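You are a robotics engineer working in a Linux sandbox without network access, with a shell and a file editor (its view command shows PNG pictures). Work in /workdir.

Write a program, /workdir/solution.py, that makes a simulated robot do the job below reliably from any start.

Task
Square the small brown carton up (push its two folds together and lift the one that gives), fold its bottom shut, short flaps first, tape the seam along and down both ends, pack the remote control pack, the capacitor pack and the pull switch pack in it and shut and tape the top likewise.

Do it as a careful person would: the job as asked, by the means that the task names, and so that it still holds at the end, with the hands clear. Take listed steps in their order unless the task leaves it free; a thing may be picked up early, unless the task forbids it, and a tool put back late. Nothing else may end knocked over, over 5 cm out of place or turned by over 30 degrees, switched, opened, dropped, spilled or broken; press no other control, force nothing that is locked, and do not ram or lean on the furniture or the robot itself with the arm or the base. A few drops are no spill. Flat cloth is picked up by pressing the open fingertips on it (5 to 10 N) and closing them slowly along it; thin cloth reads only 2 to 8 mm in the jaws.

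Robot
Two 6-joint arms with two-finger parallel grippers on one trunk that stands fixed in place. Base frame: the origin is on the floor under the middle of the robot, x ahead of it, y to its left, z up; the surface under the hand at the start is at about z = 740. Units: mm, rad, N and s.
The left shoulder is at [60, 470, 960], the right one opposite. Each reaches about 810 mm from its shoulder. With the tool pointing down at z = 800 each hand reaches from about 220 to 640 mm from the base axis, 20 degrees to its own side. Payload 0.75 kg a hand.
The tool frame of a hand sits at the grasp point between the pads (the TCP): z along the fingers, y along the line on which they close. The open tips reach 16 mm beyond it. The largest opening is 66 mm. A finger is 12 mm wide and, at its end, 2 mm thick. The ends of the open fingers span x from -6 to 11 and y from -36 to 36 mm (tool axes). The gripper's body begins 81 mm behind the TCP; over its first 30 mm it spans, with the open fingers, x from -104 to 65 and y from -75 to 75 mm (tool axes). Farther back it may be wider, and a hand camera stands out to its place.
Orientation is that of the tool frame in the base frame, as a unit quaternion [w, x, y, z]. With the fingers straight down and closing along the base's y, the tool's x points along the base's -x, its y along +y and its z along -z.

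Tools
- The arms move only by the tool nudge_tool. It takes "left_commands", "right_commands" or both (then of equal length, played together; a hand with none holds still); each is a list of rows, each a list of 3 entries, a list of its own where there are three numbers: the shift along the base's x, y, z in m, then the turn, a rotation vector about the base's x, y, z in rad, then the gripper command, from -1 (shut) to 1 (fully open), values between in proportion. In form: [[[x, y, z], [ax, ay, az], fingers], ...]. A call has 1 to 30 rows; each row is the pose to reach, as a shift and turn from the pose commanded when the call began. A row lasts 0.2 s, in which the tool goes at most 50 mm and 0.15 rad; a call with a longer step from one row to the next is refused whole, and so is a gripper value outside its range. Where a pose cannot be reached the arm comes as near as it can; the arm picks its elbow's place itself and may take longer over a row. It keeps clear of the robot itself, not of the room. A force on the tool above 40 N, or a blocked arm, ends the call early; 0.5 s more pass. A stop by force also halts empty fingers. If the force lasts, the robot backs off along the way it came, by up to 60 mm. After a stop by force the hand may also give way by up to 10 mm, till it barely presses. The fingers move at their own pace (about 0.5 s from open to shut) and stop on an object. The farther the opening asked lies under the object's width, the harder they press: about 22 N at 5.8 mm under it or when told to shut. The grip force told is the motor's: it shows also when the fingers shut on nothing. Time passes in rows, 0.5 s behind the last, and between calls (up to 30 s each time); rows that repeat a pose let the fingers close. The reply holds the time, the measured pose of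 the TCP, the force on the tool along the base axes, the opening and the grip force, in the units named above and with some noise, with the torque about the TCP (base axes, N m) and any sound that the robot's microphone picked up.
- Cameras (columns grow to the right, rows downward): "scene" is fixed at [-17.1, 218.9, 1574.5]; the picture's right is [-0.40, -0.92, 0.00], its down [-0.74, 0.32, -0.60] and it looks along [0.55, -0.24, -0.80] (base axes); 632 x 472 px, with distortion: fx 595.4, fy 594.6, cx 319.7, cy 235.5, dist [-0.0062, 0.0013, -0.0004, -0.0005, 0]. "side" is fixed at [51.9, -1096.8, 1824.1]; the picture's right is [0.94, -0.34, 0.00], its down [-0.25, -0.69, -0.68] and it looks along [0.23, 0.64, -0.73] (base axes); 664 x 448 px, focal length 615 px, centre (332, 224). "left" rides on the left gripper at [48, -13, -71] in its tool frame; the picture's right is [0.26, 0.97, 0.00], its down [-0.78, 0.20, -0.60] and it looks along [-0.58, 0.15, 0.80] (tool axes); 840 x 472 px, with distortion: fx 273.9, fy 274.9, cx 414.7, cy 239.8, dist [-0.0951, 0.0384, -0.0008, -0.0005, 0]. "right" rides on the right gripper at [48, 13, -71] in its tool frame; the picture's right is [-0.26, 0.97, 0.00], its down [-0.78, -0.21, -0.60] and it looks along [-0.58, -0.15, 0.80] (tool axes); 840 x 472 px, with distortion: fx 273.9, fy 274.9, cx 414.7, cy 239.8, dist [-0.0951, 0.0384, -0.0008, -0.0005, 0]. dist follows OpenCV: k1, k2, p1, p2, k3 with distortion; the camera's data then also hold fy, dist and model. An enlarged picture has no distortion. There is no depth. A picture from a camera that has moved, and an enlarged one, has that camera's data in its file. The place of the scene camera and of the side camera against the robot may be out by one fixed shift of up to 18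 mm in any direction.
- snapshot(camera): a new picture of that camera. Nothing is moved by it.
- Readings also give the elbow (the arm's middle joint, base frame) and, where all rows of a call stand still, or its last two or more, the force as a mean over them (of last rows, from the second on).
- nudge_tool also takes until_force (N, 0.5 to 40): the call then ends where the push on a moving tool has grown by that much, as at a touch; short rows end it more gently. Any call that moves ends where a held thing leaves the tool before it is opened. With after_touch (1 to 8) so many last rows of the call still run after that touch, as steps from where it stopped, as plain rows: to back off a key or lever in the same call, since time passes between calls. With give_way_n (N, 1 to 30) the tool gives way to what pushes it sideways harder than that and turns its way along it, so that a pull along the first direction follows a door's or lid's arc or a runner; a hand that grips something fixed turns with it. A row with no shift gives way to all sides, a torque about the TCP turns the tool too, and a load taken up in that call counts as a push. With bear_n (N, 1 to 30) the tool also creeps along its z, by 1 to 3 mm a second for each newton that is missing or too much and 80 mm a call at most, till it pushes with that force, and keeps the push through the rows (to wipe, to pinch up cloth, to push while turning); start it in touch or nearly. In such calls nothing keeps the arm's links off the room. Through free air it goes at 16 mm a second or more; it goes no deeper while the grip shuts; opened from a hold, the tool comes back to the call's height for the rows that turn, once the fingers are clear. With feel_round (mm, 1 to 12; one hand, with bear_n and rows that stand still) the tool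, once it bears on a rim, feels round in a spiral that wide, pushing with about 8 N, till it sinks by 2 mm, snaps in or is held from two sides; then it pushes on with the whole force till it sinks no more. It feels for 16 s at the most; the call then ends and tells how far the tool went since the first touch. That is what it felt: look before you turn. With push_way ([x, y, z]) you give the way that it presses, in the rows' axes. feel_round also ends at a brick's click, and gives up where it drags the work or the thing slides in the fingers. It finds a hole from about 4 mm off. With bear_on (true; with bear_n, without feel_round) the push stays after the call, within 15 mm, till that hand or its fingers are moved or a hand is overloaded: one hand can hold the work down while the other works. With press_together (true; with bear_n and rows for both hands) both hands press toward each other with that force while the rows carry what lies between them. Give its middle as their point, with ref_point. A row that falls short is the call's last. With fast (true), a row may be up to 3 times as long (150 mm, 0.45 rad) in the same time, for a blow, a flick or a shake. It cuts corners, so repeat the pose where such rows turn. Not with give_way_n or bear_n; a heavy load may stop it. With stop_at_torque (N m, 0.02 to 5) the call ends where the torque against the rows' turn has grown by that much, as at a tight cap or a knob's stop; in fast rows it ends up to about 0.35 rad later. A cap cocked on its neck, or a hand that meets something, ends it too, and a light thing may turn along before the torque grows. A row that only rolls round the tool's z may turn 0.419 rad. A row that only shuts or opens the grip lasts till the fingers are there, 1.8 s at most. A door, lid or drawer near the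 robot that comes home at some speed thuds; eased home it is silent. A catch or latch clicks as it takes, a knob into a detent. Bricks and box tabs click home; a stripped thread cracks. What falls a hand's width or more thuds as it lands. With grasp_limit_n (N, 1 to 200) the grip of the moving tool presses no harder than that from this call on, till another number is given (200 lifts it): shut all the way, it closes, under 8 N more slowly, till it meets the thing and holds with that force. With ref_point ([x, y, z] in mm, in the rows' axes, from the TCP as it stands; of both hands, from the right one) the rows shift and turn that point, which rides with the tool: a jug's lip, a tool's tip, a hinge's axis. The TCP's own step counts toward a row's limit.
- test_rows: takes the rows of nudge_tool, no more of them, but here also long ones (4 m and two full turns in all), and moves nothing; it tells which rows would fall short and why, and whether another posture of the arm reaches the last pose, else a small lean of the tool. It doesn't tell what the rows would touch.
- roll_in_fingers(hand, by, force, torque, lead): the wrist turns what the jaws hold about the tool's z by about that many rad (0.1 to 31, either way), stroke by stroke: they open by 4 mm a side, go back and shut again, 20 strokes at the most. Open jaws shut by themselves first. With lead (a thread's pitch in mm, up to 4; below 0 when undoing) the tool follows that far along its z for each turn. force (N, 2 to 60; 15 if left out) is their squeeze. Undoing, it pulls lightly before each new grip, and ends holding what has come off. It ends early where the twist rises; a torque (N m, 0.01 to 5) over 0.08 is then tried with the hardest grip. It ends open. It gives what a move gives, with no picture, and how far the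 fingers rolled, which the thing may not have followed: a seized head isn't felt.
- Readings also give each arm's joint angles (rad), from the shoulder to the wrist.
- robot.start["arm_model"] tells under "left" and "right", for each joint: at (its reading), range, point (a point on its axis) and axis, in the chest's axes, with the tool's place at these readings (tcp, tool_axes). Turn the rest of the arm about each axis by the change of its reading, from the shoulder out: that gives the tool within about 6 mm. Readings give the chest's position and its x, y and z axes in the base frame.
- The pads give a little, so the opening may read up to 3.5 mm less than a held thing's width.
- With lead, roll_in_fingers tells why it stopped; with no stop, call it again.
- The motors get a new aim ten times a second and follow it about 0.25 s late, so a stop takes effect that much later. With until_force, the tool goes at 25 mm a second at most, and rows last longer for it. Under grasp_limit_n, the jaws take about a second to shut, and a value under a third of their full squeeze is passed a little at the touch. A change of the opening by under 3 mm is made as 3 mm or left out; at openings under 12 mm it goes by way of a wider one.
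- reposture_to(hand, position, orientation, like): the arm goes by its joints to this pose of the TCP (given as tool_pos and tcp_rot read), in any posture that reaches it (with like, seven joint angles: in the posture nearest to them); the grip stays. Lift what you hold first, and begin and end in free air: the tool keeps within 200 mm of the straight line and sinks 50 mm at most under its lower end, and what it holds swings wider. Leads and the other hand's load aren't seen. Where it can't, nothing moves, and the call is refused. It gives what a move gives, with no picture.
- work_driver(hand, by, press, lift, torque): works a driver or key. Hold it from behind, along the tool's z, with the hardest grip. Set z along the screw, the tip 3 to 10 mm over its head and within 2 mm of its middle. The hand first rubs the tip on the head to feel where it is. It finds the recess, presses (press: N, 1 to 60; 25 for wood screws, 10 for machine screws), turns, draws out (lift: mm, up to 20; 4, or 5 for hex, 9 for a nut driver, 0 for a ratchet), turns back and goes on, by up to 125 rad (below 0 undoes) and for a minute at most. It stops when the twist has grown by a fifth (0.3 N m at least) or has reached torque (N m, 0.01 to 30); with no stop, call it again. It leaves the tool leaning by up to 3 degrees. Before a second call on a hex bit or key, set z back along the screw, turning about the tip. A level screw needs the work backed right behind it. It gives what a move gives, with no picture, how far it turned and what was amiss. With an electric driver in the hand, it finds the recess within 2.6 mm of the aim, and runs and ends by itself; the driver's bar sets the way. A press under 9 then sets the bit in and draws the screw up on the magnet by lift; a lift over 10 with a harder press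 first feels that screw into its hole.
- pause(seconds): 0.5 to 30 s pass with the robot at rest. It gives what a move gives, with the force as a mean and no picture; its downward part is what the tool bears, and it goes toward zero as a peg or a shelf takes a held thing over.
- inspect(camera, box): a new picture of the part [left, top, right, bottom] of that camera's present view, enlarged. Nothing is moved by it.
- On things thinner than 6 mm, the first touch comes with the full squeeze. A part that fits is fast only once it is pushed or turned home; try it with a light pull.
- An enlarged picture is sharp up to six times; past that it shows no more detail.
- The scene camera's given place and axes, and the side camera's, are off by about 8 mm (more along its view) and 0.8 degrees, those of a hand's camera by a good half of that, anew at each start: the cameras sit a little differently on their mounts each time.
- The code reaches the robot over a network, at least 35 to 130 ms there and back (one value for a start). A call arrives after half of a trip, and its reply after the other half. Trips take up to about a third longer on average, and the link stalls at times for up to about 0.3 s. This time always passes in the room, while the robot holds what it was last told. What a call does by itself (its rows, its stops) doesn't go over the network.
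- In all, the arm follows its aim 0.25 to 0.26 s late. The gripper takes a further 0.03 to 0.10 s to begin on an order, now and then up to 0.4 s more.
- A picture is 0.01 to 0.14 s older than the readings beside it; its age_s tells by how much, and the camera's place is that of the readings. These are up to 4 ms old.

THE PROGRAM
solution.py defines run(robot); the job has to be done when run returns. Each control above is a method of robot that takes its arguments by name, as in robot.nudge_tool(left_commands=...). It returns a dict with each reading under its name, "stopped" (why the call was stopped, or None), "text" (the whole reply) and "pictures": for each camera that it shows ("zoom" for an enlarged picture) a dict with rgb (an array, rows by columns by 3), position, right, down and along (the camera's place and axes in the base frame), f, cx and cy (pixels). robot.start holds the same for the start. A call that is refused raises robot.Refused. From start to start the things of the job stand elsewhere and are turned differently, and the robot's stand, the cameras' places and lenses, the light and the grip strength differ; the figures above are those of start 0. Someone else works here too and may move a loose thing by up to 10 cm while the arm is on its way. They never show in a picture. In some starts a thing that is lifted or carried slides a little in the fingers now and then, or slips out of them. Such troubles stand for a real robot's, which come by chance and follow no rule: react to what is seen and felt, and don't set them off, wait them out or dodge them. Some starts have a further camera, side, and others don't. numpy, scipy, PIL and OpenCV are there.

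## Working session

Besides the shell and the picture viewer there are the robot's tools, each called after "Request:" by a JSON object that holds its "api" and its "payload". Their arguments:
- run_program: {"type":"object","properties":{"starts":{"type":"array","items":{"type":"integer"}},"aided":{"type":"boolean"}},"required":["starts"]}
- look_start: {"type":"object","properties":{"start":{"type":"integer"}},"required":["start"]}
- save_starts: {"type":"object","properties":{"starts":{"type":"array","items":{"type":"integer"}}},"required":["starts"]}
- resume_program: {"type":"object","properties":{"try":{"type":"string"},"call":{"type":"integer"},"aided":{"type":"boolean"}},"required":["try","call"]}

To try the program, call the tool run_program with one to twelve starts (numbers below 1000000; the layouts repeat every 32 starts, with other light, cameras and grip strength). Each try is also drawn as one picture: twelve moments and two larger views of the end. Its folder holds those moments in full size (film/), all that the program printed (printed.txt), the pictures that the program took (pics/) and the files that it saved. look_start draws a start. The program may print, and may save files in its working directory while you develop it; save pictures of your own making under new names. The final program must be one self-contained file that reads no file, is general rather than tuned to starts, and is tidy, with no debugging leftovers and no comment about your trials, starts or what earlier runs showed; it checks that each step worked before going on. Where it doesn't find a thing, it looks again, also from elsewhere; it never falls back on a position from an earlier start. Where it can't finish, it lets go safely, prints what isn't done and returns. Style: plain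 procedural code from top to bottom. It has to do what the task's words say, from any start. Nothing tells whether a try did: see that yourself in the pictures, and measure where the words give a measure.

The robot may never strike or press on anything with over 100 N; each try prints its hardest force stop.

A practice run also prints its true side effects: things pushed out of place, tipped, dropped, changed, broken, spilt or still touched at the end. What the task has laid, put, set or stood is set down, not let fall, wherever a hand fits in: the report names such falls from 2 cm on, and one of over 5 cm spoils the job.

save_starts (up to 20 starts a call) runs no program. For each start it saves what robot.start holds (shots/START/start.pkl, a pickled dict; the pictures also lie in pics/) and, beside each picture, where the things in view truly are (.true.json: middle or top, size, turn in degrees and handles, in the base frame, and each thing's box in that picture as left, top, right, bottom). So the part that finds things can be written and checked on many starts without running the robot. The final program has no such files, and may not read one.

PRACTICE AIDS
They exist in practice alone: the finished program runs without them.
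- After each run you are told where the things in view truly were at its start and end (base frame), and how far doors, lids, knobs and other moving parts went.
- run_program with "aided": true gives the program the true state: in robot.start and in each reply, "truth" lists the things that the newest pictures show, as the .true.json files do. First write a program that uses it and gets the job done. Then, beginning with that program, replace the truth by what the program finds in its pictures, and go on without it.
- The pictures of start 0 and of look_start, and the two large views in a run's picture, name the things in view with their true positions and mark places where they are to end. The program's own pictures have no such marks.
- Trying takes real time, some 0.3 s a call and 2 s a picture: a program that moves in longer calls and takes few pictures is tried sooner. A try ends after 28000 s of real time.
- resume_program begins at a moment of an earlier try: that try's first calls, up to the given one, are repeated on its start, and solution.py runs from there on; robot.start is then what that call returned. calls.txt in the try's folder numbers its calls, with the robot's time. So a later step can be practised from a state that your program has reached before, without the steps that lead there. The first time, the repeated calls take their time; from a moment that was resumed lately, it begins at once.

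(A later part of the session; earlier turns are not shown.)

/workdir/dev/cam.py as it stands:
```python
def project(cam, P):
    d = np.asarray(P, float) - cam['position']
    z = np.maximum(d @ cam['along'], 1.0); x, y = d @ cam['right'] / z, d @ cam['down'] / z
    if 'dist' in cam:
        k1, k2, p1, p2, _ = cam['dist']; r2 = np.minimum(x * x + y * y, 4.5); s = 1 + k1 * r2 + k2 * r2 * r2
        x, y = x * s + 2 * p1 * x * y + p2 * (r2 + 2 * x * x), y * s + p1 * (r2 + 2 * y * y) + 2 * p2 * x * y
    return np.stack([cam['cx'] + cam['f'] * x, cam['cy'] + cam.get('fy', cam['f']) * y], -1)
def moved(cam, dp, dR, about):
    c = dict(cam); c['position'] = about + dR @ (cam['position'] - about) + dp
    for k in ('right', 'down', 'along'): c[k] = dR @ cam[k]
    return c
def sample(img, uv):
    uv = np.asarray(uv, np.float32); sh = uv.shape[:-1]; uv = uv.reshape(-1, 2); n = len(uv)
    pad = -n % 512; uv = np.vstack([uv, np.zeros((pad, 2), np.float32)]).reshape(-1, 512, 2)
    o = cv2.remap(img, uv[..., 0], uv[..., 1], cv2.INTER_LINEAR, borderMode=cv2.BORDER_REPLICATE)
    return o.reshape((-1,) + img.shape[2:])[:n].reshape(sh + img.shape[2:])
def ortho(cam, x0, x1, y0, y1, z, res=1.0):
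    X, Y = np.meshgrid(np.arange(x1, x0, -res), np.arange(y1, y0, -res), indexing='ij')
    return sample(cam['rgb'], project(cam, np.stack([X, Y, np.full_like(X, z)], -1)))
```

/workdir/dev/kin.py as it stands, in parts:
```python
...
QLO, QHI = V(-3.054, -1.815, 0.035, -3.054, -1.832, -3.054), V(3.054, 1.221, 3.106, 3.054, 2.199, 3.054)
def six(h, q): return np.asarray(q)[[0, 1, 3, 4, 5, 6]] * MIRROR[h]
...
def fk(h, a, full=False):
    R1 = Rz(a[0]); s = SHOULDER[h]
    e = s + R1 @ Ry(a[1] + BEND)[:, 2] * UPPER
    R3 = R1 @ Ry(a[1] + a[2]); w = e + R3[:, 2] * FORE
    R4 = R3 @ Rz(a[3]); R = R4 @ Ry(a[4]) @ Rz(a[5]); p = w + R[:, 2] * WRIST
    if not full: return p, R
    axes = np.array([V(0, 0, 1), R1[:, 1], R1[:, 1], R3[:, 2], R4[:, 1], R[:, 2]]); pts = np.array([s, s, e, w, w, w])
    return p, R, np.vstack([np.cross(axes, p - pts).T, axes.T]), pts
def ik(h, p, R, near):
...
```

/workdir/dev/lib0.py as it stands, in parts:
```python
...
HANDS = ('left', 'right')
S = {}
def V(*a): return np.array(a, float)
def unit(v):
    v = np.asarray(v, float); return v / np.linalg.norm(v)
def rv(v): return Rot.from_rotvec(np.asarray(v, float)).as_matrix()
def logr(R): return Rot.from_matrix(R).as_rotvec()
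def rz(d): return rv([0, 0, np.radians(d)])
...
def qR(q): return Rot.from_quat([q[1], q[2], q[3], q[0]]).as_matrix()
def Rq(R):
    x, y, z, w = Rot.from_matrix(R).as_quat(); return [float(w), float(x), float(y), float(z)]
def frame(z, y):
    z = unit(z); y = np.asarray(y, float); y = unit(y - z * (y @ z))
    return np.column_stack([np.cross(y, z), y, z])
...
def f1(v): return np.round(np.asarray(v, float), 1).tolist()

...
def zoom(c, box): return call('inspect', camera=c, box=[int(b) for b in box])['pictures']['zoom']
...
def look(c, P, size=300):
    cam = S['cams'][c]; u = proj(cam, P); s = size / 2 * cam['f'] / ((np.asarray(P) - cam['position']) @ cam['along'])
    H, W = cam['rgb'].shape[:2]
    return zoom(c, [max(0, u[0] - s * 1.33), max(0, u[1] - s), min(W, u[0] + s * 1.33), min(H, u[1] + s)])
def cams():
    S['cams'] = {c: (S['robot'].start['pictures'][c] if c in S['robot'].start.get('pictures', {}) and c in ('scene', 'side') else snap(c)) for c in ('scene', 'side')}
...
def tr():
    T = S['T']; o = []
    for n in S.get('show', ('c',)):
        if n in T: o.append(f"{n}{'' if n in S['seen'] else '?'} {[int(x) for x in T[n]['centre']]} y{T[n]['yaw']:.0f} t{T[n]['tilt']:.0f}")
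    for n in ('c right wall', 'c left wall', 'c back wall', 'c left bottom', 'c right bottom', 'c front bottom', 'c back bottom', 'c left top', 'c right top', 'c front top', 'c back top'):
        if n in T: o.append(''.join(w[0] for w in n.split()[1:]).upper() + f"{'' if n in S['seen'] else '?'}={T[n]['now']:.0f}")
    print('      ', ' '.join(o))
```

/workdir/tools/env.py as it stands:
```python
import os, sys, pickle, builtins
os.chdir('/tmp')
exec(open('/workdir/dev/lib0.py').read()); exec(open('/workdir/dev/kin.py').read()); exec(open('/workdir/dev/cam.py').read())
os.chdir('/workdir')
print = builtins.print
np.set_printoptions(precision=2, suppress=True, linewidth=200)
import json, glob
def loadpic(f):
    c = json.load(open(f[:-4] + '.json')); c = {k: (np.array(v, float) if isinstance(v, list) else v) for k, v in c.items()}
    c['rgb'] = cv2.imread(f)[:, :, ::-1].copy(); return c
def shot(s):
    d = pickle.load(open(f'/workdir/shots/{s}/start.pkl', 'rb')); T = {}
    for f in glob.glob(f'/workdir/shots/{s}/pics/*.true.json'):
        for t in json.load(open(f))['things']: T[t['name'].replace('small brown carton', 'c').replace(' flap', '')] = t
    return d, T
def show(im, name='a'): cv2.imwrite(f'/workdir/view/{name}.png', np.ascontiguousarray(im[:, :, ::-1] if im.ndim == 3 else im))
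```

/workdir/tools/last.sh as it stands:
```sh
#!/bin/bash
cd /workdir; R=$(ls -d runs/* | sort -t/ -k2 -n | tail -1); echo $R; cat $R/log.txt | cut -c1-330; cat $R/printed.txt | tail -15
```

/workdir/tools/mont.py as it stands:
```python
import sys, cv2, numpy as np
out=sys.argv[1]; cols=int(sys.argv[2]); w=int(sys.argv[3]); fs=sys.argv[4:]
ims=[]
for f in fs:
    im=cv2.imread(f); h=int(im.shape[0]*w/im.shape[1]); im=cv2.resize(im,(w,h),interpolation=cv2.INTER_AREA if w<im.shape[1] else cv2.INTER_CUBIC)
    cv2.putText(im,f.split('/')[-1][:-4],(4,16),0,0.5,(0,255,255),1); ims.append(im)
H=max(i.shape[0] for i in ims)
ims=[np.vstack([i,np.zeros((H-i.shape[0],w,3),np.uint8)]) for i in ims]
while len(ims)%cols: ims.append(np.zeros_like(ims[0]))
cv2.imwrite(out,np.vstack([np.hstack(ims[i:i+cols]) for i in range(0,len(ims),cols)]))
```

```bash
cd /workdir
cat > dev/lib1.py <<'E'
DEAD = V(.002, .014, .009, .006, .008, .003)
SAG = V(0, 0, 0, 0, 0, 0)
KP = V(90, 265, 227, 20, 37, 10)
CAL = {24: dict(left=np.radians([0.66, -0.04, 0.23, -1.24, -0.19, -2.05]), right=np.radians([-0.8, -0.47, 0.72, 1.87, -0.85, -0.7])),
       25: dict(left=np.radians([-1.59, 0.45, -0.71, 3.54, -0.46, -2.19]), right=np.radians([-0.11, 0.71, -0.85, -0.31, 1.27, 0.74]))}
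X, Y, Z = V(1, 0, 0), V(0, 1, 0), V(0, 0, 1)
def tilt(d, deg, roll=0):
    """points down and along d; roll 0: jaws across d, big camera on the d side"""
    z = np.cos(np.radians(deg)) * V(0, 0, -1) + np.sin(np.radians(deg)) * unit(d)
    return frame(z, np.cross(Z, d)) @ rz(roll)
def az(deg): return rz(deg) @ X
def call(name, **k):
    r = getattr(S['robot'], name)(**k); S['n'] += 1
    if 'truth' in r:
        for t in r['truth']: S['T'][t['name'].replace('small brown carton', 'c').replace(' flap', '')] = t
        S['seen'] = [t['name'].replace('small brown carton', 'c').replace(' flap', '') for t in r['truth']]
    if 'left_tool_pos' in r: read(r)
    return r
def read(r):
    S['r'] = r
    for h in HANDS:
        s = S[h]; s['q'] = ik(h, V(*r[h + '_tool_pos']), qR(r[h + '_tcp_rot']), six(h, r[h + '_joint angles']))[0]
        if np.abs(s['q'] - six(h, r[h + '_joint angles'])).max() > .004: s['q'] = six(h, r[h + '_joint angles'])
        s['p'], s['R'] = fk(h, s['q'] + s['dq']); s['F'] = V(*r[h + '_force']); s['M'] = V(*r[h + '_moment']); s['w'] = r[h + '_opening']
def init(robot, cal=None, resume=None):
    S.update(robot=robot, T={}, n=0, t0=time.time(), log=[])
    if resume:
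        import pickle
        S.update(pickle.load(open(resume, 'rb')))
        if 'left_tool_pos' in robot.start: read(robot.start)
        return
    for t in robot.start['truth']: S['T'][t['name'].replace('small brown carton', 'c').replace(' flap', '')] = t
    S['seen'] = list(S['T'])
    for h in HANDS: S[h] = dict(dq=CAL[cal][h] if cal else np.zeros(6), g=1.0, play=np.zeros(6), bias=np.zeros(6), push=np.zeros(3))
    read(robot.start); cams()
    for h in HANDS:
        s = S[h]; p, R = fk(h, s['q']); s['a'] = s['q'] + s['dq']
        s['cmd'] = (p + Z * 6, R)
        call('reposture_to', hand=h, position=s['cmd'][0].tolist(), orientation=Rq(R), like=list(robot.start[h + '_joint angles']))
        s['cp'], s['cR'] = fk(h, s['a'])
def mark(name):
    import pickle
    pickle.dump({k: S[k] for k in S if k not in ('robot', 't0', 'log')}, open(f'{name}.pkl', 'wb')); pickle.dump(S['log'], open('log.pkl', 'wb'))
    print('MARK', name, 'call', S['n'])
def play(rows, **k):
    """rows: hand -> list of (true joint angles, grip, push force)."""
    n = len(next(iter(rows.values()))); i = 0
    while i < n:
        args = {}; end = {}; m = min(30, n - i)
        for h, rr in rows.items():
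            s = S[h]; p0, R0 = s['cmd']; a0, pl = s['a'], s['play']; out = []; last = s['cmd']
            for a, g, F in rr[i:i + m]:
                pl = np.clip(pl + 6 * (a - a0), -DEAD, DEAD); a0 = a
                J = fk(h, a, True)[2]
                ac = a - s['dq'] + pl + s['bias'] + J[:3].T @ F / 1000 / KP
                p, R = fk(h, ac); d = p - last[0]; w = logr(R @ last[1].T); f = 3 if k.get('fast') else 1
                p = last[0] + d * min(1, 49.5 * f / (np.linalg.norm(d) + 1e-9)); R = rv(w * min(1, .148 * f / (np.linalg.norm(w) + 1e-9))) @ last[1]; last = (p, R)
                out.append([((p - p0) / 1000).tolist(), logr(R @ R0.T).tolist(), float(g)])
            args[h + '_commands'] = out; end[h] = dict(cmd=last, a=a, play=pl, g=g, push=F, ac=ac)
        r = call('nudge_tool', **args, **k); i += m
        for h in rows:
            S[h].update(end[h]); S[h]['cp'], S[h]['cR'] = fk(h, S[h]['a'])
            S['log'].append(dict(h=h, stop=r['stopped'], **{k: S[h][k] for k in ('q', 'ac', 'a', 'dq', 'play', 'bias', 'F', 'M', 'push')}))
        extra = [l for l in r['text'].split('\n') if not l.startswith(('left_', 'right_', 'chest', 'clock', 'left joints', 'right joints'))]
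        if extra: print('   TEXT', str(extra)[:260])
        if r['stopped']:
            for h in rows:
                s = S[h]
                if h in r['stopped'] or 'blocked' not in r['stopped']:
                    s['cmd'] = fk(h, s['q']); s['a'] = s['q'] + s['dq']; s['cp'], s['cR'] = s['p'], s['R']; s['play'] = np.zeros(6); s['push'] = np.zeros(3)
            return r
    return r
def check(h, a, D):
    if D > 604 or np.any(a < QLO) or np.any(a > QHI): print('   LIMIT', h, np.round(a, 2), round(D))
def path(step=30, astep=.11, hold=0, joint=False, **k):
    """path(left=[(p, R, g[, push]), ...], right=[...]); None keeps the value"""
    way = {h: k.pop(h) for h in HANDS if h in k}
    cur = {h: (S[h]['cp'], S[h]['cR'], S[h]['g'], S[h]['push']) for h in way}; a = {h: S[h]['a'] for h in way}
    rows = {h: [] for h in way}
    for i in range(len(next(iter(way.values())))):
        tg = {h: tuple(c if w is None else w for c, w in zip(cur[h], tuple(way[h][i]) + (None,) * 3)) for h in way}
        n = max(1, *[int(np.ceil(max(np.linalg.norm(tg[h][0] - cur[h][0]) / step, np.linalg.norm(logr(tg[h][1] @ cur[h][1].T)) / astep) - 1e-6)) for h in way])
        if joint:
            b = {h: ik_free(h, tg[h][0], tg[h][1], a[h]) for h in way}
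            for h in way:
                ps = [fk(h, a[h] + (b[h] - a[h]) * t) for t in np.linspace(0, 1, 11)]
                n = max(n, *[int(np.ceil(10 * max(np.linalg.norm(u[0] - v[0]) / step, np.linalg.norm(logr(u[1] @ v[1].T)) / astep))) for u, v in zip(ps, ps[1:])])
        for h in way:
            d = logr(tg[h][1] @ cur[h][1].T); a0 = a[h]
            for j in range(1, n + 1):
                if joint: a[h] = a0 + (b[h] - a0) * j / n
                else:
                    a[h], D = ik(h, cur[h][0] + (tg[h][0] - cur[h][0]) * j / n, rv(d * j / n) @ cur[h][1], a[h])
                    if j == n: check(h, a[h], D)
                rows[h].append((a[h], tg[h][2], cur[h][3] + (tg[h][3] - cur[h][3]) * j / n))
        cur = tg
    for h in way: rows[h] += [rows[h][-1]] * hold
    return play(rows, **k)
def ik_free(h, p, R, near):
    a, D = ik(h, p, R, near); c = []
    for b in (a, a + V(0, 0, 0, np.pi, -2 * a[4], np.pi)):
        b = b.copy(); b[[3, 5]] = (b[[3, 5]] + np.pi) % (2 * np.pi) - np.pi
        c.append((np.abs(b - near).sum() + 100 * (np.any(b < QLO + .05) or np.any(b > QHI - .05)) + 3 * max(0, abs(b[3]) - 1.6), b))
    a = min(c, key=lambda t: t[0])[1]; check(h, a, D)
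    return a
def go(h, p=None, R=None, g=None, push=None, **k): return path(**{h: [(p, R, g, push)]}, **k)
def by(h, d, **k): return go(h, S[h]['cp'] + V(*d), **k)
def trim(*hs, n=1):
    for i in range(n):
        todo = [h for h in hs if np.linalg.norm(S[h]['p'] - S[h]['cp']) > 1.5]
        if not todo: return
        for h in todo:
            s = S[h]; e = s['a'] - s['dq'] - s['q']
            s['play'] = np.where(np.abs(e) > .002, np.sign(e) * DEAD * np.where(e * s['play'] > 0, 1, .7), s['play']); s['bias'] = s['bias'] + e * .8
        play({h: [(S[h]['a'], S[h]['g'], S[h]['push'])] for h in todo})
def st(tag='', hands=HANDS):
    print(f"[{S['n']}] t={S['r']['clock']:.0f} {tag}", *[f"{h[0].upper()} p{f1(S[h]['p'])} e{f1(S[h]['p']-S[h]['cp'])} F{np.round(S[h]['F']).astype(int).tolist()} w{S[h]['w']:.0f}" for h in hands])
E
cat > dev/e3.py <<'E'
def run(robot):
    init(robot, 24)
    T = S['T']; c = V(*T['c']['centre']); u = rz(T['c']['yaw']) @ V(1,0,0); 
    A = c - u*110; C = c + u*260
    RL = tilt(u, 35); RR = tilt(-u, 8)
    tip = lambda P, R: P - R[:,2]*16
    path(left=[(tip(A-u*14+Z*100,RL),RL,0.6)], right=[(tip(C+u*18+Z*100,RR),RR,0.6)], joint=True); st()
    path(left=[(tip(A-u*14+Z*15,RL),RL,0.6)], right=[(tip(C+u*18+Z*15,RR),RR,0.6)]); st(); trim(*HANDS, n=2); st()
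    path(left=[(S['left']['cp']-Z*17,)], right=[(S['right']['cp']-Z*14,)], step=8); st()
    by('left', u*6); by('right', -u*14, step=10); st(); tr()
    look('side', S['right']['p'], 150); look('scene', S['left']['p'], 150); mark('a')
    for F in (4,8,12,16,20):
        path(left=[(None,None,None,u*F-Z*F*.2)], right=[(None,None,None,-u*F+Z*1.5)], hold=1); st(); tr()
        if T['c right wall']['now']>5: break
    for i in range(4):
        by('right', -u*1+Z*5); st(); tr()
    look('side', S['right']['p'], 250)
    mark('b')
E
cat > tools/mk.sh <<'E'
#!/bin/bash
cd /workdir; cat dev/lib0.py dev/kin.py dev/cam.py dev/lib1.py "$@" > solution.py; python3 -m py_compile solution.py && echo ok
E
tools/mk.sh dev/e3.py
```

```text
ok
```

Request:
{"api": "run_program", "payload": {"starts": [24], "aided": true}}

```text
start 24: the program ran to its end; ended at 22 s after 21 calls; force stops 0; side effects: spares carton right is still touched; spares carton back is still touched; spares carton left is still touched; tape gun is still touched; picture: runs/010_start24/film.png
truly, at the start (base frame, mm): small brown carton middle [378.0, 115.0, 742.0], turned -90.0 degrees; remote control pack middle [573.0, -40.0, 755.0], turned -91.0 degrees; small brown carton inside top [333.0, 115.0, 818.0], turned -90.0 degrees; capacitor pack middle [573.0, -215.0, 759.0], turned -88.0 degrees; pull switch pack middle [483.0, -225.0, 757.0], turned -91.0 degrees; small brown carton left bottom flap middle [293.0, 150.0, 748.0], turned to 0.0 degrees (shut 90.0, open 0.0); small brown carton left wall middle [378.0, 150.0, 748.0], turned to 2.0 degrees (shut 90.0, open 0.0); small brown carton front bottom flap middle [289.0, 115.0, 742.0], turned to 0.0 degrees (shut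 90.0, open 0.0); small brown carton back bottom flap middle [289.0, -35.0, 751.0], turned to 0.0 degrees (shut 90.0, open 0.0); small brown carton right bottom flap middle [293.0, -70.0, 744.0], turned to -0.0 degrees (shut 90.0, open 0.0); small brown carton back wall middle [378.0, -35.0, 751.0], turned to 178.0 degrees (shut 90.0, open 0.0); small brown carton left top flap middle [463.0, 150.0, 748.0], turned to 0.0 degrees (shut 90.0, open 0.0); small brown carton right wall middle [378.0, -70.0, 744.0], turned to 2.0 degrees (shut 90.0, open 0.0); small brown carton front top flap middle [467.0, 115.0, 742.0], turned to 0.0 degrees (shut 90.0, open 0.0); small brown carton back top flap middle [467.0, -35.0, 751.0], turned to 0.0 degrees (shut 90.0, open 0.0); small brown carton right top flap middle [463.0, -70.0, 744.0], turned to -0.0 degrees (shut 90.0, open 0.0)
truly, at the end (base frame, mm): remote control pack middle [573.0, -40.0, 755.0], turned -91.0 degrees; small brown carton inside top [336.0, 122.0, 818.0], turned -90.0 degrees; capacitor pack middle [573.0, -215.0, 759.0], turned -88.0 degrees; pull switch pack middle [483.0, -225.0, 757.0], turned -91.0 degrees; small brown carton left wall middle [381.0, 159.0, 757.0], turned to 8.8 degrees (shut 90.0, open 0.0); small brown carton right wall middle [381.0, -62.0, 753.0], turned to 8.8 degrees (shut 90.0, open 0.0); small brown carton left top flap middle [466.0, 159.0, 757.0], turned to 0.0 degrees (shut 90.0, open 0.0); small brown carton left bottom flap middle [296.0, 158.0, 757.0], turned to 0.0 degrees (shut 90.0, open 0.0); small brown carton right top flap middle [466.0, -62.0, 753.0], turned to -0.0 degrees (shut 90.0, open 0.0); small brown carton back wall middle [381.0, -26.0, 768.0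], turned to 171.2 degrees (shut 90.0, open 0.0); small brown carton right bottom flap middle [296.0, -62.0, 753.0], turned to -0.0 degrees (shut 90.0, open 0.0); red tape gun middle [418.0, 345.0, 769.0], turned 12.0 degrees; small brown carton back top flap middle [470.0, -26.0, 768.0], turned to 0.0 degrees (shut 90.0, open 0.0); small brown carton front top flap middle [470.0, 123.0, 742.0], turned to 0.0 degrees (shut 90.0, open 0.0); small brown carton front bottom flap middle [292.0, 122.0, 742.0], turned to 0.0 degrees (shut 90.0, open 0.0); small brown carton back bottom flap middle [292.0, -26.0, 768.0], turned to 0.0 degrees (shut 90.0, open 0.0)
truly, parts that move: small brown carton left bottom flap turns from 90 (shut) to 0 (open) degrees: 0 at the start, 0 to 0 on the way, 0 at the end; small brown carton left wall turns from 90 (shut) to 0 (open) degrees: 2 at the start, 2 to 8.8 on the way, 8.8 at the end; small brown carton front bottom flap turns from 90 (shut) to 0 (open) degrees: 0 at the start, 0 to 0 on the way, 0 at the end; small brown carton back bottom flap turns from 90 (shut) to 0 (open) degrees: 0 at the start, 0 to 0 on the way, 0 at the end; small brown carton right bottom flap turns from 90 (shut) to 0 (open) degrees: -0 at the start, -0 to -0 on the way, -0 at the end; small brown carton back wall turns from 90 (shut) to 0 (open) degrees: 178 at the start, 171.2 to 178 on the way, 171.2 at the end; small brown carton left top flap turns from 90 (shut) to 0 (open) degrees: 0 at the start, 0 to 0 on the way, 0 at the end; small brown carton right wall turns from 90 (shut) to 0 (open) degrees: 2 at the start, 2 to 8.8 on the way, 8.8 at the end
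```

```bash
cd /workdir; tools/last.sh; R=$(ls -d runs/* | tail -1); python3 tools/mont.py view/a.png 3 500 $R/pics/*zoom.png
```

```text
runs/010_start24
[3] t=7  L p[374.9, 248.9, 848.5] e[-3.1, 0.8, -6.6] F[5, -1, -2] w53 R p[373.4, -165.9, 848.7] e[-4.6, -0.7, -9.1] F[2, 0, 3] w53
[4] t=8  L p[374.4, 250.7, 760.9] e[-3.6, 2.5, -9.2] F[-3, 1, 3] w53 R p[372.3, -168.1, 762.6] e[-5.7, -2.8, -10.3] F[0, 1, 2] w53
[6] t=10  L p[379.1, 246.7, 773.3] e[1.1, -1.5, 3.2] F[3, 0, -4] w53 R p[380.6, -164.7, 774.4] e[2.6, 0.5, 1.5] F[0, 1, -3] w53
[7] t=11  L p[379.4, 247.7, 759.3] e[1.4, -0.5, 6.2] F[-5, 4, 15] w53 R p[380.9, -162.7, 761.5] e[2.9, 2.6, 2.6] F[-2, -1, 2] w53
[9] t=13  L p[382.3, 244.9, 759.3] e[4.3, 2.7, 6.2] F[-5, 4, 12] w53 R p[380.6, -152.1, 759.9] e[2.6, -0.8, 1.0] F[-4, -4, 1] w53
       c [378, 115, 742] y-90 t0 RW=2 LW=2 BW=178 LB=0 RB=-0 FB?=0 BB=0 LT=0 RT=-0 FT=0 BT=0
MARK a call 11
[12] t=15  L p[379.2, 236.2, 760.2] e[1.2, -6.0, 7.1] F[-5, 4, 12] w53 R p[378.5, -147.5, 760.4] e[0.5, 3.8, 1.6] F[-4, -6, 1] w53
       c [378, 119, 742] y-90 t0 RW=2 LW=2 BW=178 LB=0 RB=-0 FB?=0 BB=0 LT=0 RT=-0 FT=0 BT=0
[13] t=16  L p[379.2, 236.1, 760.9] e[1.2, -6.1, 7.8] F[-4, 8, 13] w53 R p[380.9, -146.5, 760.8] e[2.9, 4.7, 2.0] F[-1, -8, 0] w53
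       c [379, 119, 742] y-90 t0 RW=2 LW=2 BW=178 LB=0 RB=-0 FB?=0 BB=0 LT=0 RT=-0 FT=0 BT=0
[14] t=17  L p[379.0, 236.0, 760.8] e[1.0, -6.2, 7.7] F[-2, 14, 15] w53 R p[382.8, -146.3, 761.2] e[4.8, 5.0, 2.4] F[-3, -15, 2] w53
       c [379, 120, 742] y-90 t0 RW=2 LW=2 BW=178 LB=0 RB=-0 FB?=0 BB=0 LT=0 RT=-0 FT=0 BT=0
[15] t=18  L p[379.4, 235.4, 762.1] e[1.4, -6.7, 9.0] F[-4, 17, 14] w53 R p[384.4, -145.0, 762.0] e[6.4, 6.2, 3.2] F[-4, -21, 2] w53
       c [380, 121, 742] y-90 t0 RW=2 LW=2 BW=178 LB=0 RB=-0 FB?=0 BB=0 LT=0 RT=-0 FT=0 BT=0
[16] t=19  L p[380.0, 235.8, 762.4] e[2.0, -6.4, 9.3] F[-2, 20, 13] w53 R p[386.0, -144.1, 762.4] e[8.0, 7.1, 3.5] F[-4, -26, 0] w53
       c [381, 122, 742] y-89 t0 RW=2 LW=2 BW=178 LB=0 RB=-0 FB=0 BB?=0 LT=0 RT=-0 FT=0 BT=0
[17] t=20  L p[380.5, 235.7, 762.7] e[2.5, -6.5, 9.6] F[-4, 21, 15] w53 R p[386.2, -144.3, 765.2] e[8.2, 5.9, 1.3] F[0, -24, -4] w53
       c [381, 122, 743] y-89 t1 RW=2 LW=2 BW=178 LB=0 RB=-0 FB=0 BB?=0 LT=0 RT=-0 FT=0 BT=0
[18] t=20  L p[381.4, 235.6, 763.2] e[3.4, -6.6, 10.1] F[-4, 21, 12] w53 R p[387.2, -143.1, 770.2] e[9.2, 6.1, 1.4] F[-1, -20, -5] w53
       c [381, 122, 743] y-90 t1 RW=2 LW=2 BW=178 LB=0 RB=-0 FB=0 BB?=0 LT=0 RT=-0 FT=0 BT=0
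[19] t=21  L p[381.2, 235.7, 763.1] e[3.2, -6.5, 10.0] F[-4, 21, 11] w53 R p[387.5, -142.5, 776.1] e[9.5, 5.8, 2.3] F[-1, -25, -4] w53
       c [381, 122, 742] y-90 t0 RW=6 LW=6 BW=174 LB=0 RB=-0 FB=0 BB?=0 LT=0 RT=-0 FT=0 BT=0
[20] t=22  L p[381.3, 235.8, 763.1] e[3.3, -6.4, 10.0] F[-4, 23, 13] w53 R p[387.7, -141.7, 782.1] e[9.7, 5.5, 3.3] F[-2, -23, -3] w53
       c [381, 122, 742] y-90 t0 RW=9 LW=9 BW=171 LB=0 RB=-0 FB=0 BB?=0 LT=0 RT=-0 FT=0 BT=0
MARK b call 21
```

```bash
cd /workdir; cat > dev/e3b.py <<'E'
def run(robot):
    init(robot, resume='/workdir/runs/010_start24/b.pkl')
    T = S['T']; u = V(0,-1,0); B = V(381,12,743)
    R = S['right']['cR']
    def arc(th): return B + 150*(np.cos(np.radians(th))*u + np.sin(np.radians(th))*Z)
    off = S['right']['p'] - arc(9); off[0] = 0; print(off)
    go('left', push=u*4-Z*2)
    for th,F in ((15,8),(25,4),(40,2),(55,1),(68,1)):
        go('right', arc(th)+off - Z*3, push=-u*F, step=10); st(th); tr()
    look('scene', B+Z*60, 400)
    go('right', S['right']['cp']+u*60, push=Z*0); st('off'); tr()
    for i in range(3):
        call('pause', seconds=3); tr()
    look('scene', B+Z*60, 400)
    mark('c')
E
tools/mk.sh dev/e3b.py
```

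```text
ok
```

Request:
{"api": "resume_program", "payload": {"try": "runs/010_start24", "call": 21, "aided": true}}

```text
start 24: the program ran to its end; ended at 42 s after 12 calls; force stops 0; side effects: tape gun is still touched; picture: runs/011_start24/film.png
truly, at the start (base frame, mm): small brown carton middle [378.0, 115.0, 742.0], turned -90.0 degrees; remote control pack middle [573.0, -40.0, 755.0], turned -91.0 degrees; small brown carton inside top [333.0, 115.0, 818.0], turned -90.0 degrees; capacitor pack middle [573.0, -215.0, 759.0], turned -88.0 degrees; pull switch pack middle [483.0, -225.0, 757.0], turned -91.0 degrees; small brown carton left bottom flap middle [293.0, 150.0, 748.0], turned to 0.0 degrees (shut 90.0, open 0.0); small brown carton left wall middle [378.0, 150.0, 748.0], turned to 2.0 degrees (shut 90.0, open 0.0); small brown carton front bottom flap middle [289.0, 115.0, 742.0], turned to 0.0 degrees (shut 90.0, open 0.0); small brown carton back bottom flap middle [289.0, -35.0, 751.0], turned to 0.0 degrees (shut 90.0, open 0.0); small brown carton right bottom flap middle [293.0, -70.0, 744.0], turned to -0.0 degrees (shut 90.0, open 0.0); small brown carton back wall middle [378.0, -35.0, 751.0], turned to 178.0 degrees (shut 90.0, open 0.0); small brown carton left top flap middle [463.0, 150.0, 748.0], turned to 0.0 degrees (shut 90.0, open 0.0); small brown carton right wall middle [378.0, -70.0, 744.0], turned to 2.0 degrees (shut 90.0, open 0.0); small brown carton front top flap middle [467.0, 115.0, 742.0], turned to 0.0 degrees (shut 90.0, open 0.0); small brown carton back top flap middle [467.0, -35.0, 751.0], turned to 0.0 degrees (shut 90.0, open 0.0); small brown carton right top flap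 middle [463.0, -70.0, 744.0], turned to -0.0 degrees (shut 90.0, open 0.0)
truly, at the end (base frame, mm): small brown carton middle [386.0, 118.0, 742.0], turned -89.0 degrees; remote control pack middle [573.0, -40.0, 755.0], turned -91.0 degrees; small brown carton inside top [341.0, 118.0, 819.0], turned -89.0 degrees; capacitor pack middle [573.0, -215.0, 759.0], turned -88.0 degrees; pull switch pack middle [483.0, -225.0, 757.0], turned -91.0 degrees; small brown carton left wall middle [385.0, 157.0, 769.0], turned to 18.4 degrees (shut 90.0, open 0.0); small brown carton left bottom flap middle [300.0, 157.0, 769.0], turned to -0.0 degrees (shut 90.0, open 0.0); small brown carton left top flap middle [470.0, 158.0, 769.0], turned to -0.0 degrees (shut 90.0, open 0.0); red tape gun middle [418.0, 345.0, 769.0], turned 13.0 degrees; small brown carton back wall middle [387.0, -24.0, 793.0], turned to 161.6 degrees (shut 90.0, open 0.0); small brown carton right wall middle [387.0, -64.0, 766.0], turned to 18.4 degrees (shut 90.0, open 0.0); small brown carton front bottom flap middle [297.0, 117.0, 742.0], turned to 0.0 degrees (shut 90.0, open 0.0); small brown carton front top flap middle [475.0, 119.0, 742.0], turned to -0.0 degrees (shut 90.0, open 0.0); small brown carton back bottom flap middle [298.0, -25.0, 793.0], turned to 0.0 degrees (shut 90.0, open 0.0); small brown carton right bottom flap middle [302.0, -65.0, 765.0], turned to -0.0 degrees (shut 90.0, open 0.0); small brown carton back top flap middle [476.0, -23.0, 793.0], turned to 0.0 degrees (shut 90.0, open 0.0)
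truly, parts that move: small brown carton left bottom flap turns from 90 (shut) to 0 (open) degrees: 0 at the start, 0 to 0 on the way, -0 at the end; small brown carton left wall turns from 90 (shut) to 0 (open) degrees: 2 at the start, 2 to 66.3 on the way, 18.4 at the end; small brown carton front bottom flap turns from 90 (shut) to 0 (open) degrees: 0 at the start, 0 to 0 on the way, 0 at the end; small brown carton back bottom flap turns from 90 (shut) to 0 (open) degrees: 0 at the start, 0 to 0 on the way, 0 at the end; small brown carton right bottom flap turns from 90 (shut) to 0 (open) degrees: -0 at the start, -0 to -0 on the way, -0 at the end; small brown carton back wall turns from 90 (shut) to 0 (open) degrees: 178 at the start, 113.8 to 178 on the way, 161.6 at the end; small brown carton left top flap turns from 90 (shut) to 0 (open) degrees: 0 at the start, 0 to 0 on the way, -0 at the end; small brown carton right wall turns from 90 (shut) to 0 (open) degrees: 2 at the start, 2 to 66.3 on the way, 18.4 at the end
```

```bash
cd /workdir; tools/last.sh; R=$(ls -d runs/* | tail -1); python3 tools/mont.py view/a.png 2 600 $R/pics/*zoom.png
```

```text
runs/011_start24
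[ 0.         -5.37022666 15.74789343]
[23] t=24 15 L p[382.5, 237.9, 763.7] e[4.5, -4.3, 10.6] F[-3, 11, 22] w54 R p[388.1, -137.2, 798.5] e[7.1, 1.1, 4.0] F[1, -8, -5] w53
       c [382, 125, 746] y-90 t2 RW=10 LW=10 BW=170 LB=0 RB=-0 FB=0 BB?=0 LT=0 RT=-0 FT=0 BT=0
[24] t=25 25 L p[382.2, 238.0, 763.4] e[4.2, -4.2, 10.3] F[-3, 11, 22] w54 R p[387.0, -134.7, 819.4] e[6.0, -5.4, 0.2] F[1, -6, -4] w53
       c [382, 126, 755] y-90 t7 RW=6 LW=6 BW=175 LB=0 RB=-0 FB=0 BB?=0 LT=0 RT=-0 FT=0 BT=0
[25] t=27 40 L p[382.6, 238.6, 763.4] e[4.6, -3.6, 10.3] F[-4, 12, 24] w54 R p[396.1, -127.3, 852.8] e[15.1, -19.0, 0.6] F[0, -10, -2] w53
       c [382, 128, 765] y-90 t12 RW=6 LW=6 BW=175 LB=0 RB=-0 FB=0 BB?=0 LT=0 RT=-0 FT=0 BT=0
[26] t=28 55 L p[383.7, 240.1, 764.6] e[5.7, -2.1, 11.5] F[-8, 16, 30] w54 R p[398.7, -101.0, 879.2] e[17.7, -21.6, 0.6] F[-5, -13, 1] w53
       c [383, 125, 751] y-90 t5 RW=37 LW=37 BW=143 LB=0 RB=-0 FB=0 BB?=0 LT=0 RT=-0 FT=0 BT=0
[27] t=30 68 L p[385.6, 242.9, 762.2] e[7.6, 0.7, 9.1] F[-1, 9, 16] w53 R p[387.5, -56.5, 897.0] e[6.5, -6.9, 2.2] F[-5, -9, 0] w53
       c [386, 120, 742] y-89 t0 RW=66 LW=66 BW=114 LB=0 RB=-0 FB?=0 BB=0 LT=0 RT=-0 FT=0 BT=0
[29] t=31 off L p[383.3, 242.6, 757.6] e[5.3, 0.5, 4.5] F[-1, 8, 10] w53 R p[383.8, -110.6, 896.6] e[2.8, -1.0, 1.8] F[5, 6, -1] w53
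       c [386, 118, 742] y-89 t0 RW=18 LW=18 BW=162 LB=-0 RB=-0 FB=0 BB=0 LT=-0 RT?=-0 FT=-0 BT=0
       c [386, 118, 742] y-89 t0 RW=18 LW=18 BW=162 LB=-0 RB=-0 FB=0 BB=0 LT=-0 RT?=-0 FT=-0 BT=0
       c [386, 118, 742] y-89 t0 RW=18 LW=18 BW=162 LB=-0 RB=-0 FB=0 BB=0 LT=-0 RT?=-0 FT=-0 BT=0
       c [386, 118, 742] y-89 t0 RW=18 LW=18 BW=162 LB=-0 RB=-0 FB=0 BB=0 LT=-0 RT?=-0 FT=-0 BT=0
MARK c call 33
```

```bash
cd /workdir; cat >> dev/lib1.py <<'E'
def true_cam(h, cam):
    p, R = fk(h, S[h]['q']); c = moved(cam, S[h]['p'] - p, S[h]['R'] @ R.T, p); return c
def aim(h, P, d, up, dist):
    """pose that puts the hand camera dist from P, looking along d, picture's top toward up"""
    sg = 1 if h == 'right' else -1
    al, dn = unit(V(-.58, -.15 * sg, .80)), unit(V(-.78, -.21 * sg, -.60))
    R = frame(d, -np.asarray(up, float)) @ frame(al, dn).T
    return P - unit(d) * dist - R @ V(48, 13 * sg, -71), R
E
cat > dev/e5.py <<'E'
import pickle
def run(robot):
    init(robot, 24); T = S['T']; P = []
    g = V(418,355,769); e = az(10); n = az(100)
    for q, d, dist, box in ((g+e*20, -Z, 260, [230,0,600,472]), (g+e*115-n*30, -Z, 150, [330,150,500,330]), (g+e*115-n*30, -Z-n*1.0+e*0.1, 170, [330,150,500,330])):
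        p, R = aim('left', q, d, -e if d[1]==0 else -Z, dist)
        go('left', p, R, joint=True); trim('left'); st()
        P.append(true_cam('left', zoom('left', box)))
    pickle.dump(P, open('P.pkl','wb')); mark('a')
E
tools/mk.sh dev/e5.py
```

```text
ok
```

Request:
{"api": "run_program", "payload": {"starts": [24], "aided": true}}

```text
start 24: the program ran to its end; ended at 13 s after 11 calls; force stops 0; side effects: none; picture: runs/012_start24/film.png
truly, at the start (base frame, mm): small brown carton middle [378.0, 115.0, 742.0], turned -90.0 degrees; remote control pack middle [573.0, -40.0, 755.0], turned -91.0 degrees; small brown carton inside top [333.0, 115.0, 818.0], turned -90.0 degrees; capacitor pack middle [573.0, -215.0, 759.0], turned -88.0 degrees; pull switch pack middle [483.0, -225.0, 757.0], turned -91.0 degrees; small brown carton left bottom flap middle [293.0, 150.0, 748.0], turned to 0.0 degrees (shut 90.0, open 0.0); small brown carton left wall middle [378.0, 150.0, 748.0], turned to 2.0 degrees (shut 90.0, open 0.0); small brown carton front bottom flap middle [289.0, 115.0, 742.0], turned to 0.0 degrees (shut 90.0, open 0.0); small brown carton back bottom flap middle [289.0, -35.0, 751.0], turned to 0.0 degrees (shut 90.0, open 0.0); small brown carton right bottom flap middle [293.0, -70.0, 744.0], turned to -0.0 degrees (shut 90.0, open 0.0); small brown carton back wall middle [378.0, -35.0, 751.0], turned to 178.0 degrees (shut 90.0, open 0.0); small brown carton left top flap middle [463.0, 150.0, 748.0], turned to 0.0 degrees (shut 90.0, open 0.0); small brown carton right wall middle [378.0, -70.0, 744.0], turned to 2.0 degrees (shut 90.0, open 0.0); small brown carton front top flap middle [467.0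, 115.0, 742.0], turned to 0.0 degrees (shut 90.0, open 0.0); small brown carton back top flap middle [467.0, -35.0, 751.0], turned to 0.0 degrees (shut 90.0, open 0.0); small brown carton right top flap middle [463.0, -70.0, 744.0], turned to -0.0 degrees (shut 90.0, open 0.0)
truly, at the end (base frame, mm): small brown carton middle [378.0, 115.0, 742.0], turned -90.0 degrees; remote control pack middle [573.0, -40.0, 755.0], turned -91.0 degrees; small brown carton inside top [333.0, 115.0, 818.0], turned -90.0 degrees; capacitor pack middle [573.0, -215.0, 759.0], turned -88.0 degrees; pull switch pack middle [483.0, -225.0, 757.0], turned -91.0 degrees; red tape gun middle [418.0, 355.0, 769.0], turned 10.0 degrees; small brown carton left top flap middle [463.0, 150.0, 748.0], turned to 0.0 degrees (shut 90.0, open 0.0); small brown carton left wall middle [378.0, 150.0, 748.0], turned to 2.0 degrees (shut 90.0, open 0.0); small brown carton front top flap middle [467.0, 115.0, 742.0], turned to 0.0 degrees (shut 90.0, open 0.0); small brown carton back bottom flap middle [289.0, -35.0, 751.0], turned to 0.0 degrees (shut 90.0, open 0.0); small brown carton right bottom flap middle [293.0, -70.0, 744.0], turned to -0.0 degrees (shut 90.0, open 0.0); small brown carton back wall middle [378.0, -35.0, 751.0], turned to 178.0 degrees (shut 90.0, open 0.0); small brown carton right wall middle [378.0, -70.0, 744.0], turned to 2.0 degrees (shut 90.0, open 0.0); teal t-shirt middle [430.0, 730.0, 762.0], its own corners (two of the hem, then the upper outer ends) [[379.0, 707.0, 743.0], [434.0, 736.0, 742.0], [462.0, 668.0, 741.0], [386.0, 845.0, 741.0]], the middle of its top edge [475.0, 765.0, 742.0], 22% lying open; small brown carton left bottom flap middle [293.0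, 150.0, 748.0], turned to 0.0 degrees (shut 90.0, open 0.0); small brown carton back top flap middle [467.0, -35.0, 751.0], turned to 0.0 degrees (shut 90.0, open 0.0)
truly, parts that move: small brown carton left bottom flap turns from 90 (shut) to 0 (open) degrees: 0 at the start, 0 to 0 on the way, 0 at the end; small brown carton left wall turns from 90 (shut) to 0 (open) degrees: 2 at the start, 2 to 2 on the way, 2 at the end; small brown carton front bottom flap turns from 90 (shut) to 0 (open) degrees: 0 at the start, 0 to 0 on the way, 0 at the end; small brown carton back bottom flap turns from 90 (shut) to 0 (open) degrees: 0 at the start, 0 to 0 on the way, 0 at the end; small brown carton right bottom flap turns from 90 (shut) to 0 (open) degrees: -0 at the start, -0 to -0 on the way, -0 at the end; small brown carton back wall turns from 90 (shut) to 0 (open) degrees: 178 at the start, 178 to 178 on the way, 178 at the end; small brown carton left top flap turns from 90 (shut) to 0 (open) degrees: 0 at the start, 0 to 0 on the way, 0 at the end; small brown carton right wall turns from 90 (shut) to 0 (open) degrees: 2 at the start, 2 to 2 on the way, 2 at the end
```

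```bash
cd /workdir; tools/last.sh; R=$(ls -d runs/* | tail -1); cat > /tmp/t.py <<E
exec(open('/workdir/tools/env.py').read())
P=pickle.load(open('$R/P.pkl','rb'))
g=V(418,355,0); e=rz(10)@V(1,0,0); n=rz(100)@V(1,0,0)
def orth(c,z,x0,x1,y0,y1,s,step):
    A,B=np.meshgrid(np.arange(x0,x1,1/s),np.arange(y1,y0,-1/s))
    im=sample(c['rgb'],project(c,g+A[...,None]*e+B[...,None]*n+V(0,0,z))).copy()
    for x in range(x0,x1,step): cv2.line(im,(int((x-x0)*s),0),(int((x-x0)*s),2000),(0,0,255),1); cv2.putText(im,str(x),(int((x-x0)*s)+2,12),0,.4,(0,0,160),1)
    for y in range(y0,y1,step): cv2.line(im,(0,int((y1-y)*s)),(2000,int((y1-y)*s)),(0,0,255),1); cv2.putText(im,str(y),(2,int((y1-y)*s)-2),0,.4,(0,0,160),1)
    return im
a=orth(P[0],792,-180,180,-80,80,4,20); b=orth(P[1],794,80,170,-70,0,8,10)
c=cv2.resize(P[2]['rgb'],(997,560))[:,138:858]
show(np.vstack([a,np.hstack([b,c])]))
E
python3 /tmp/t.py
```

```text
runs/012_start24
[4] t=5  L p[436.6, 355.5, 940.3] e[1.7, -3.1, -2.0] F[1, 0, -2] w66 R p[275.7, -83.6, 1064.8] e[-0.6, -0.8, -0.7] F[-4, -6, -3] w66
[7] t=8  L p[534.1, 345.1, 831.8] e[0.5, -0.4, -0.5] F[-10, 2, 1] w66 R p[275.8, -83.6, 1065.0] e[-0.5, -0.8, -0.5] F[-2, -4, -3] w66
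[10] t=13  L p[522.5, 403.9, 825.4] e[2.0, -0.4, -0.5] F[7, -1, -2] w66 R p[275.9, -83.3, 1065.2] e[-0.4, -0.5, -0.3] F[-2, -4, -1] w66
MARK a call 11
```

View /workdir/view/a.png

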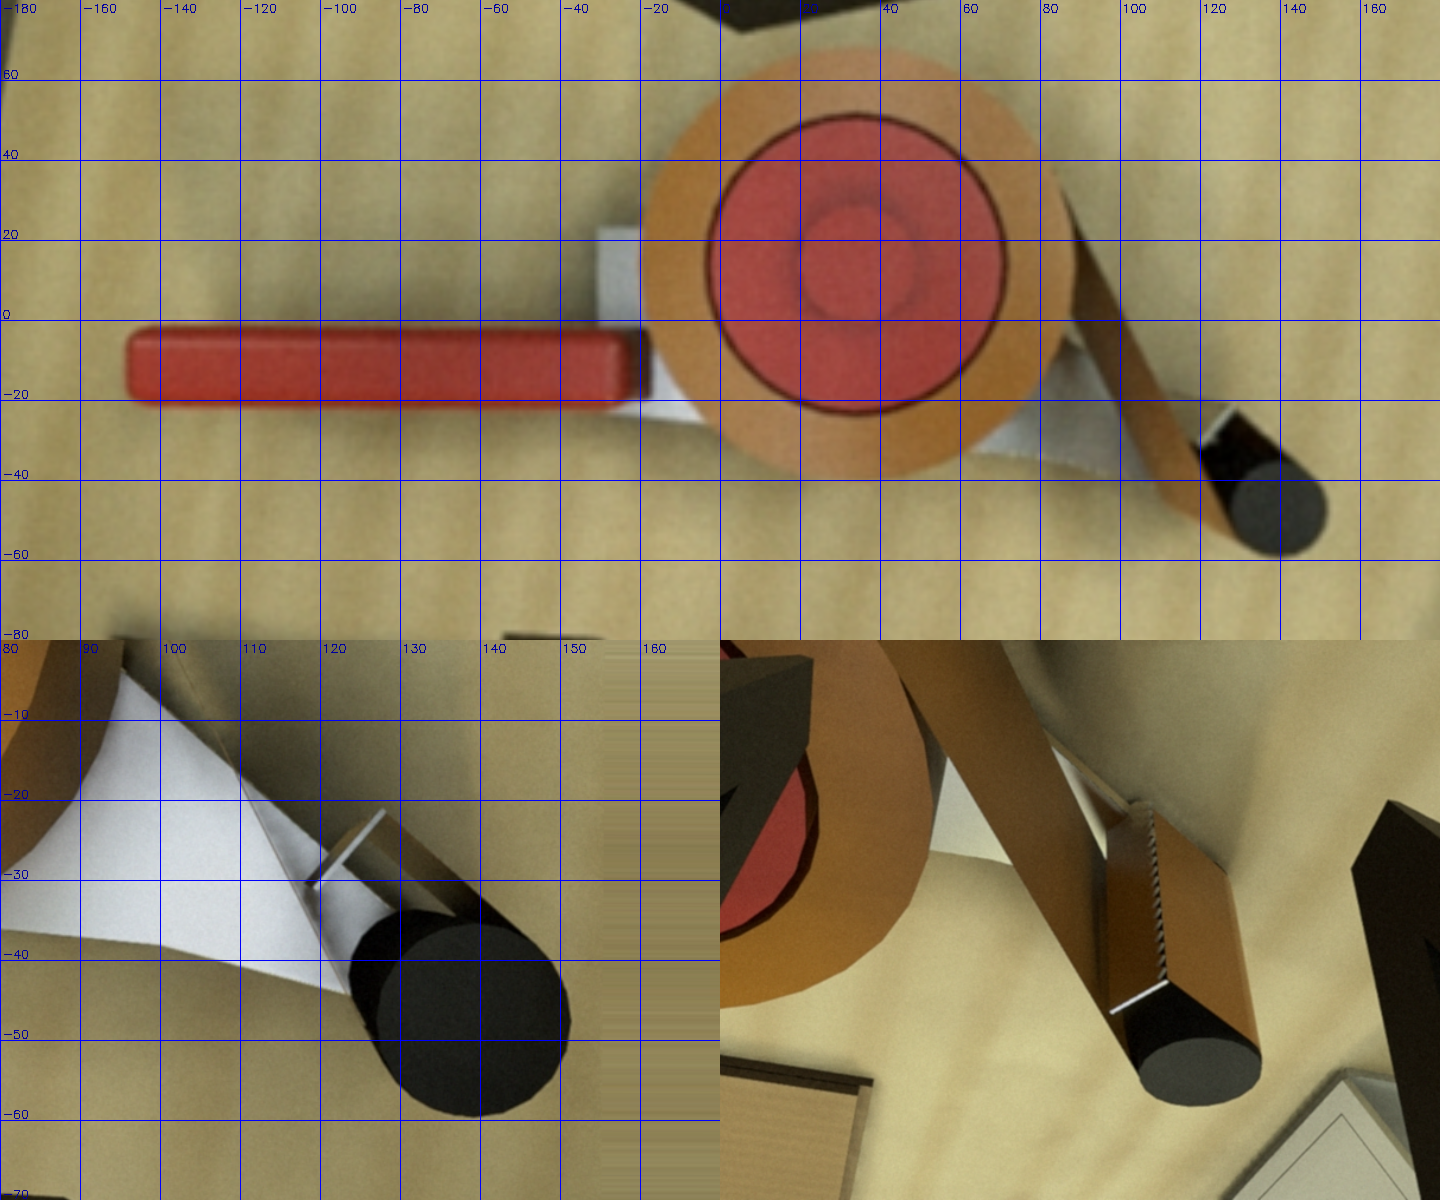

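```bash
cd /workdir
cat > /tmp/t.py <<'E'
exec(open('/workdir/tools/env.py').read())
ims=[]
for s,cn in ((5,'scene'),(14,'scene'),(20,'scene'),(0,'side'),(6,'side'),(19,'side')):
    d,T=shot(s); c=d['pictures'][cn]; im=c['rgb'].copy()
    def L(a,b,col): 
        u=project(c,np.linspace(V(*a),V(*b),30)).astype(np.int32); cv2.polylines(im,[u],False,col,1)
    for x in (150,200,250): L((x,-600,740),(x,600,740),(0,0,255))
    for x in (100,150): L((x,-600,833),(x,600,833),(255,0,0))
    ims.append(cv2.resize(im,(632,472)))
show(np.vstack([np.hstack(ims[:3]),np.hstack(ims[3:])]))
E
python3 /tmp/t.py
```

```text
(no output)
```

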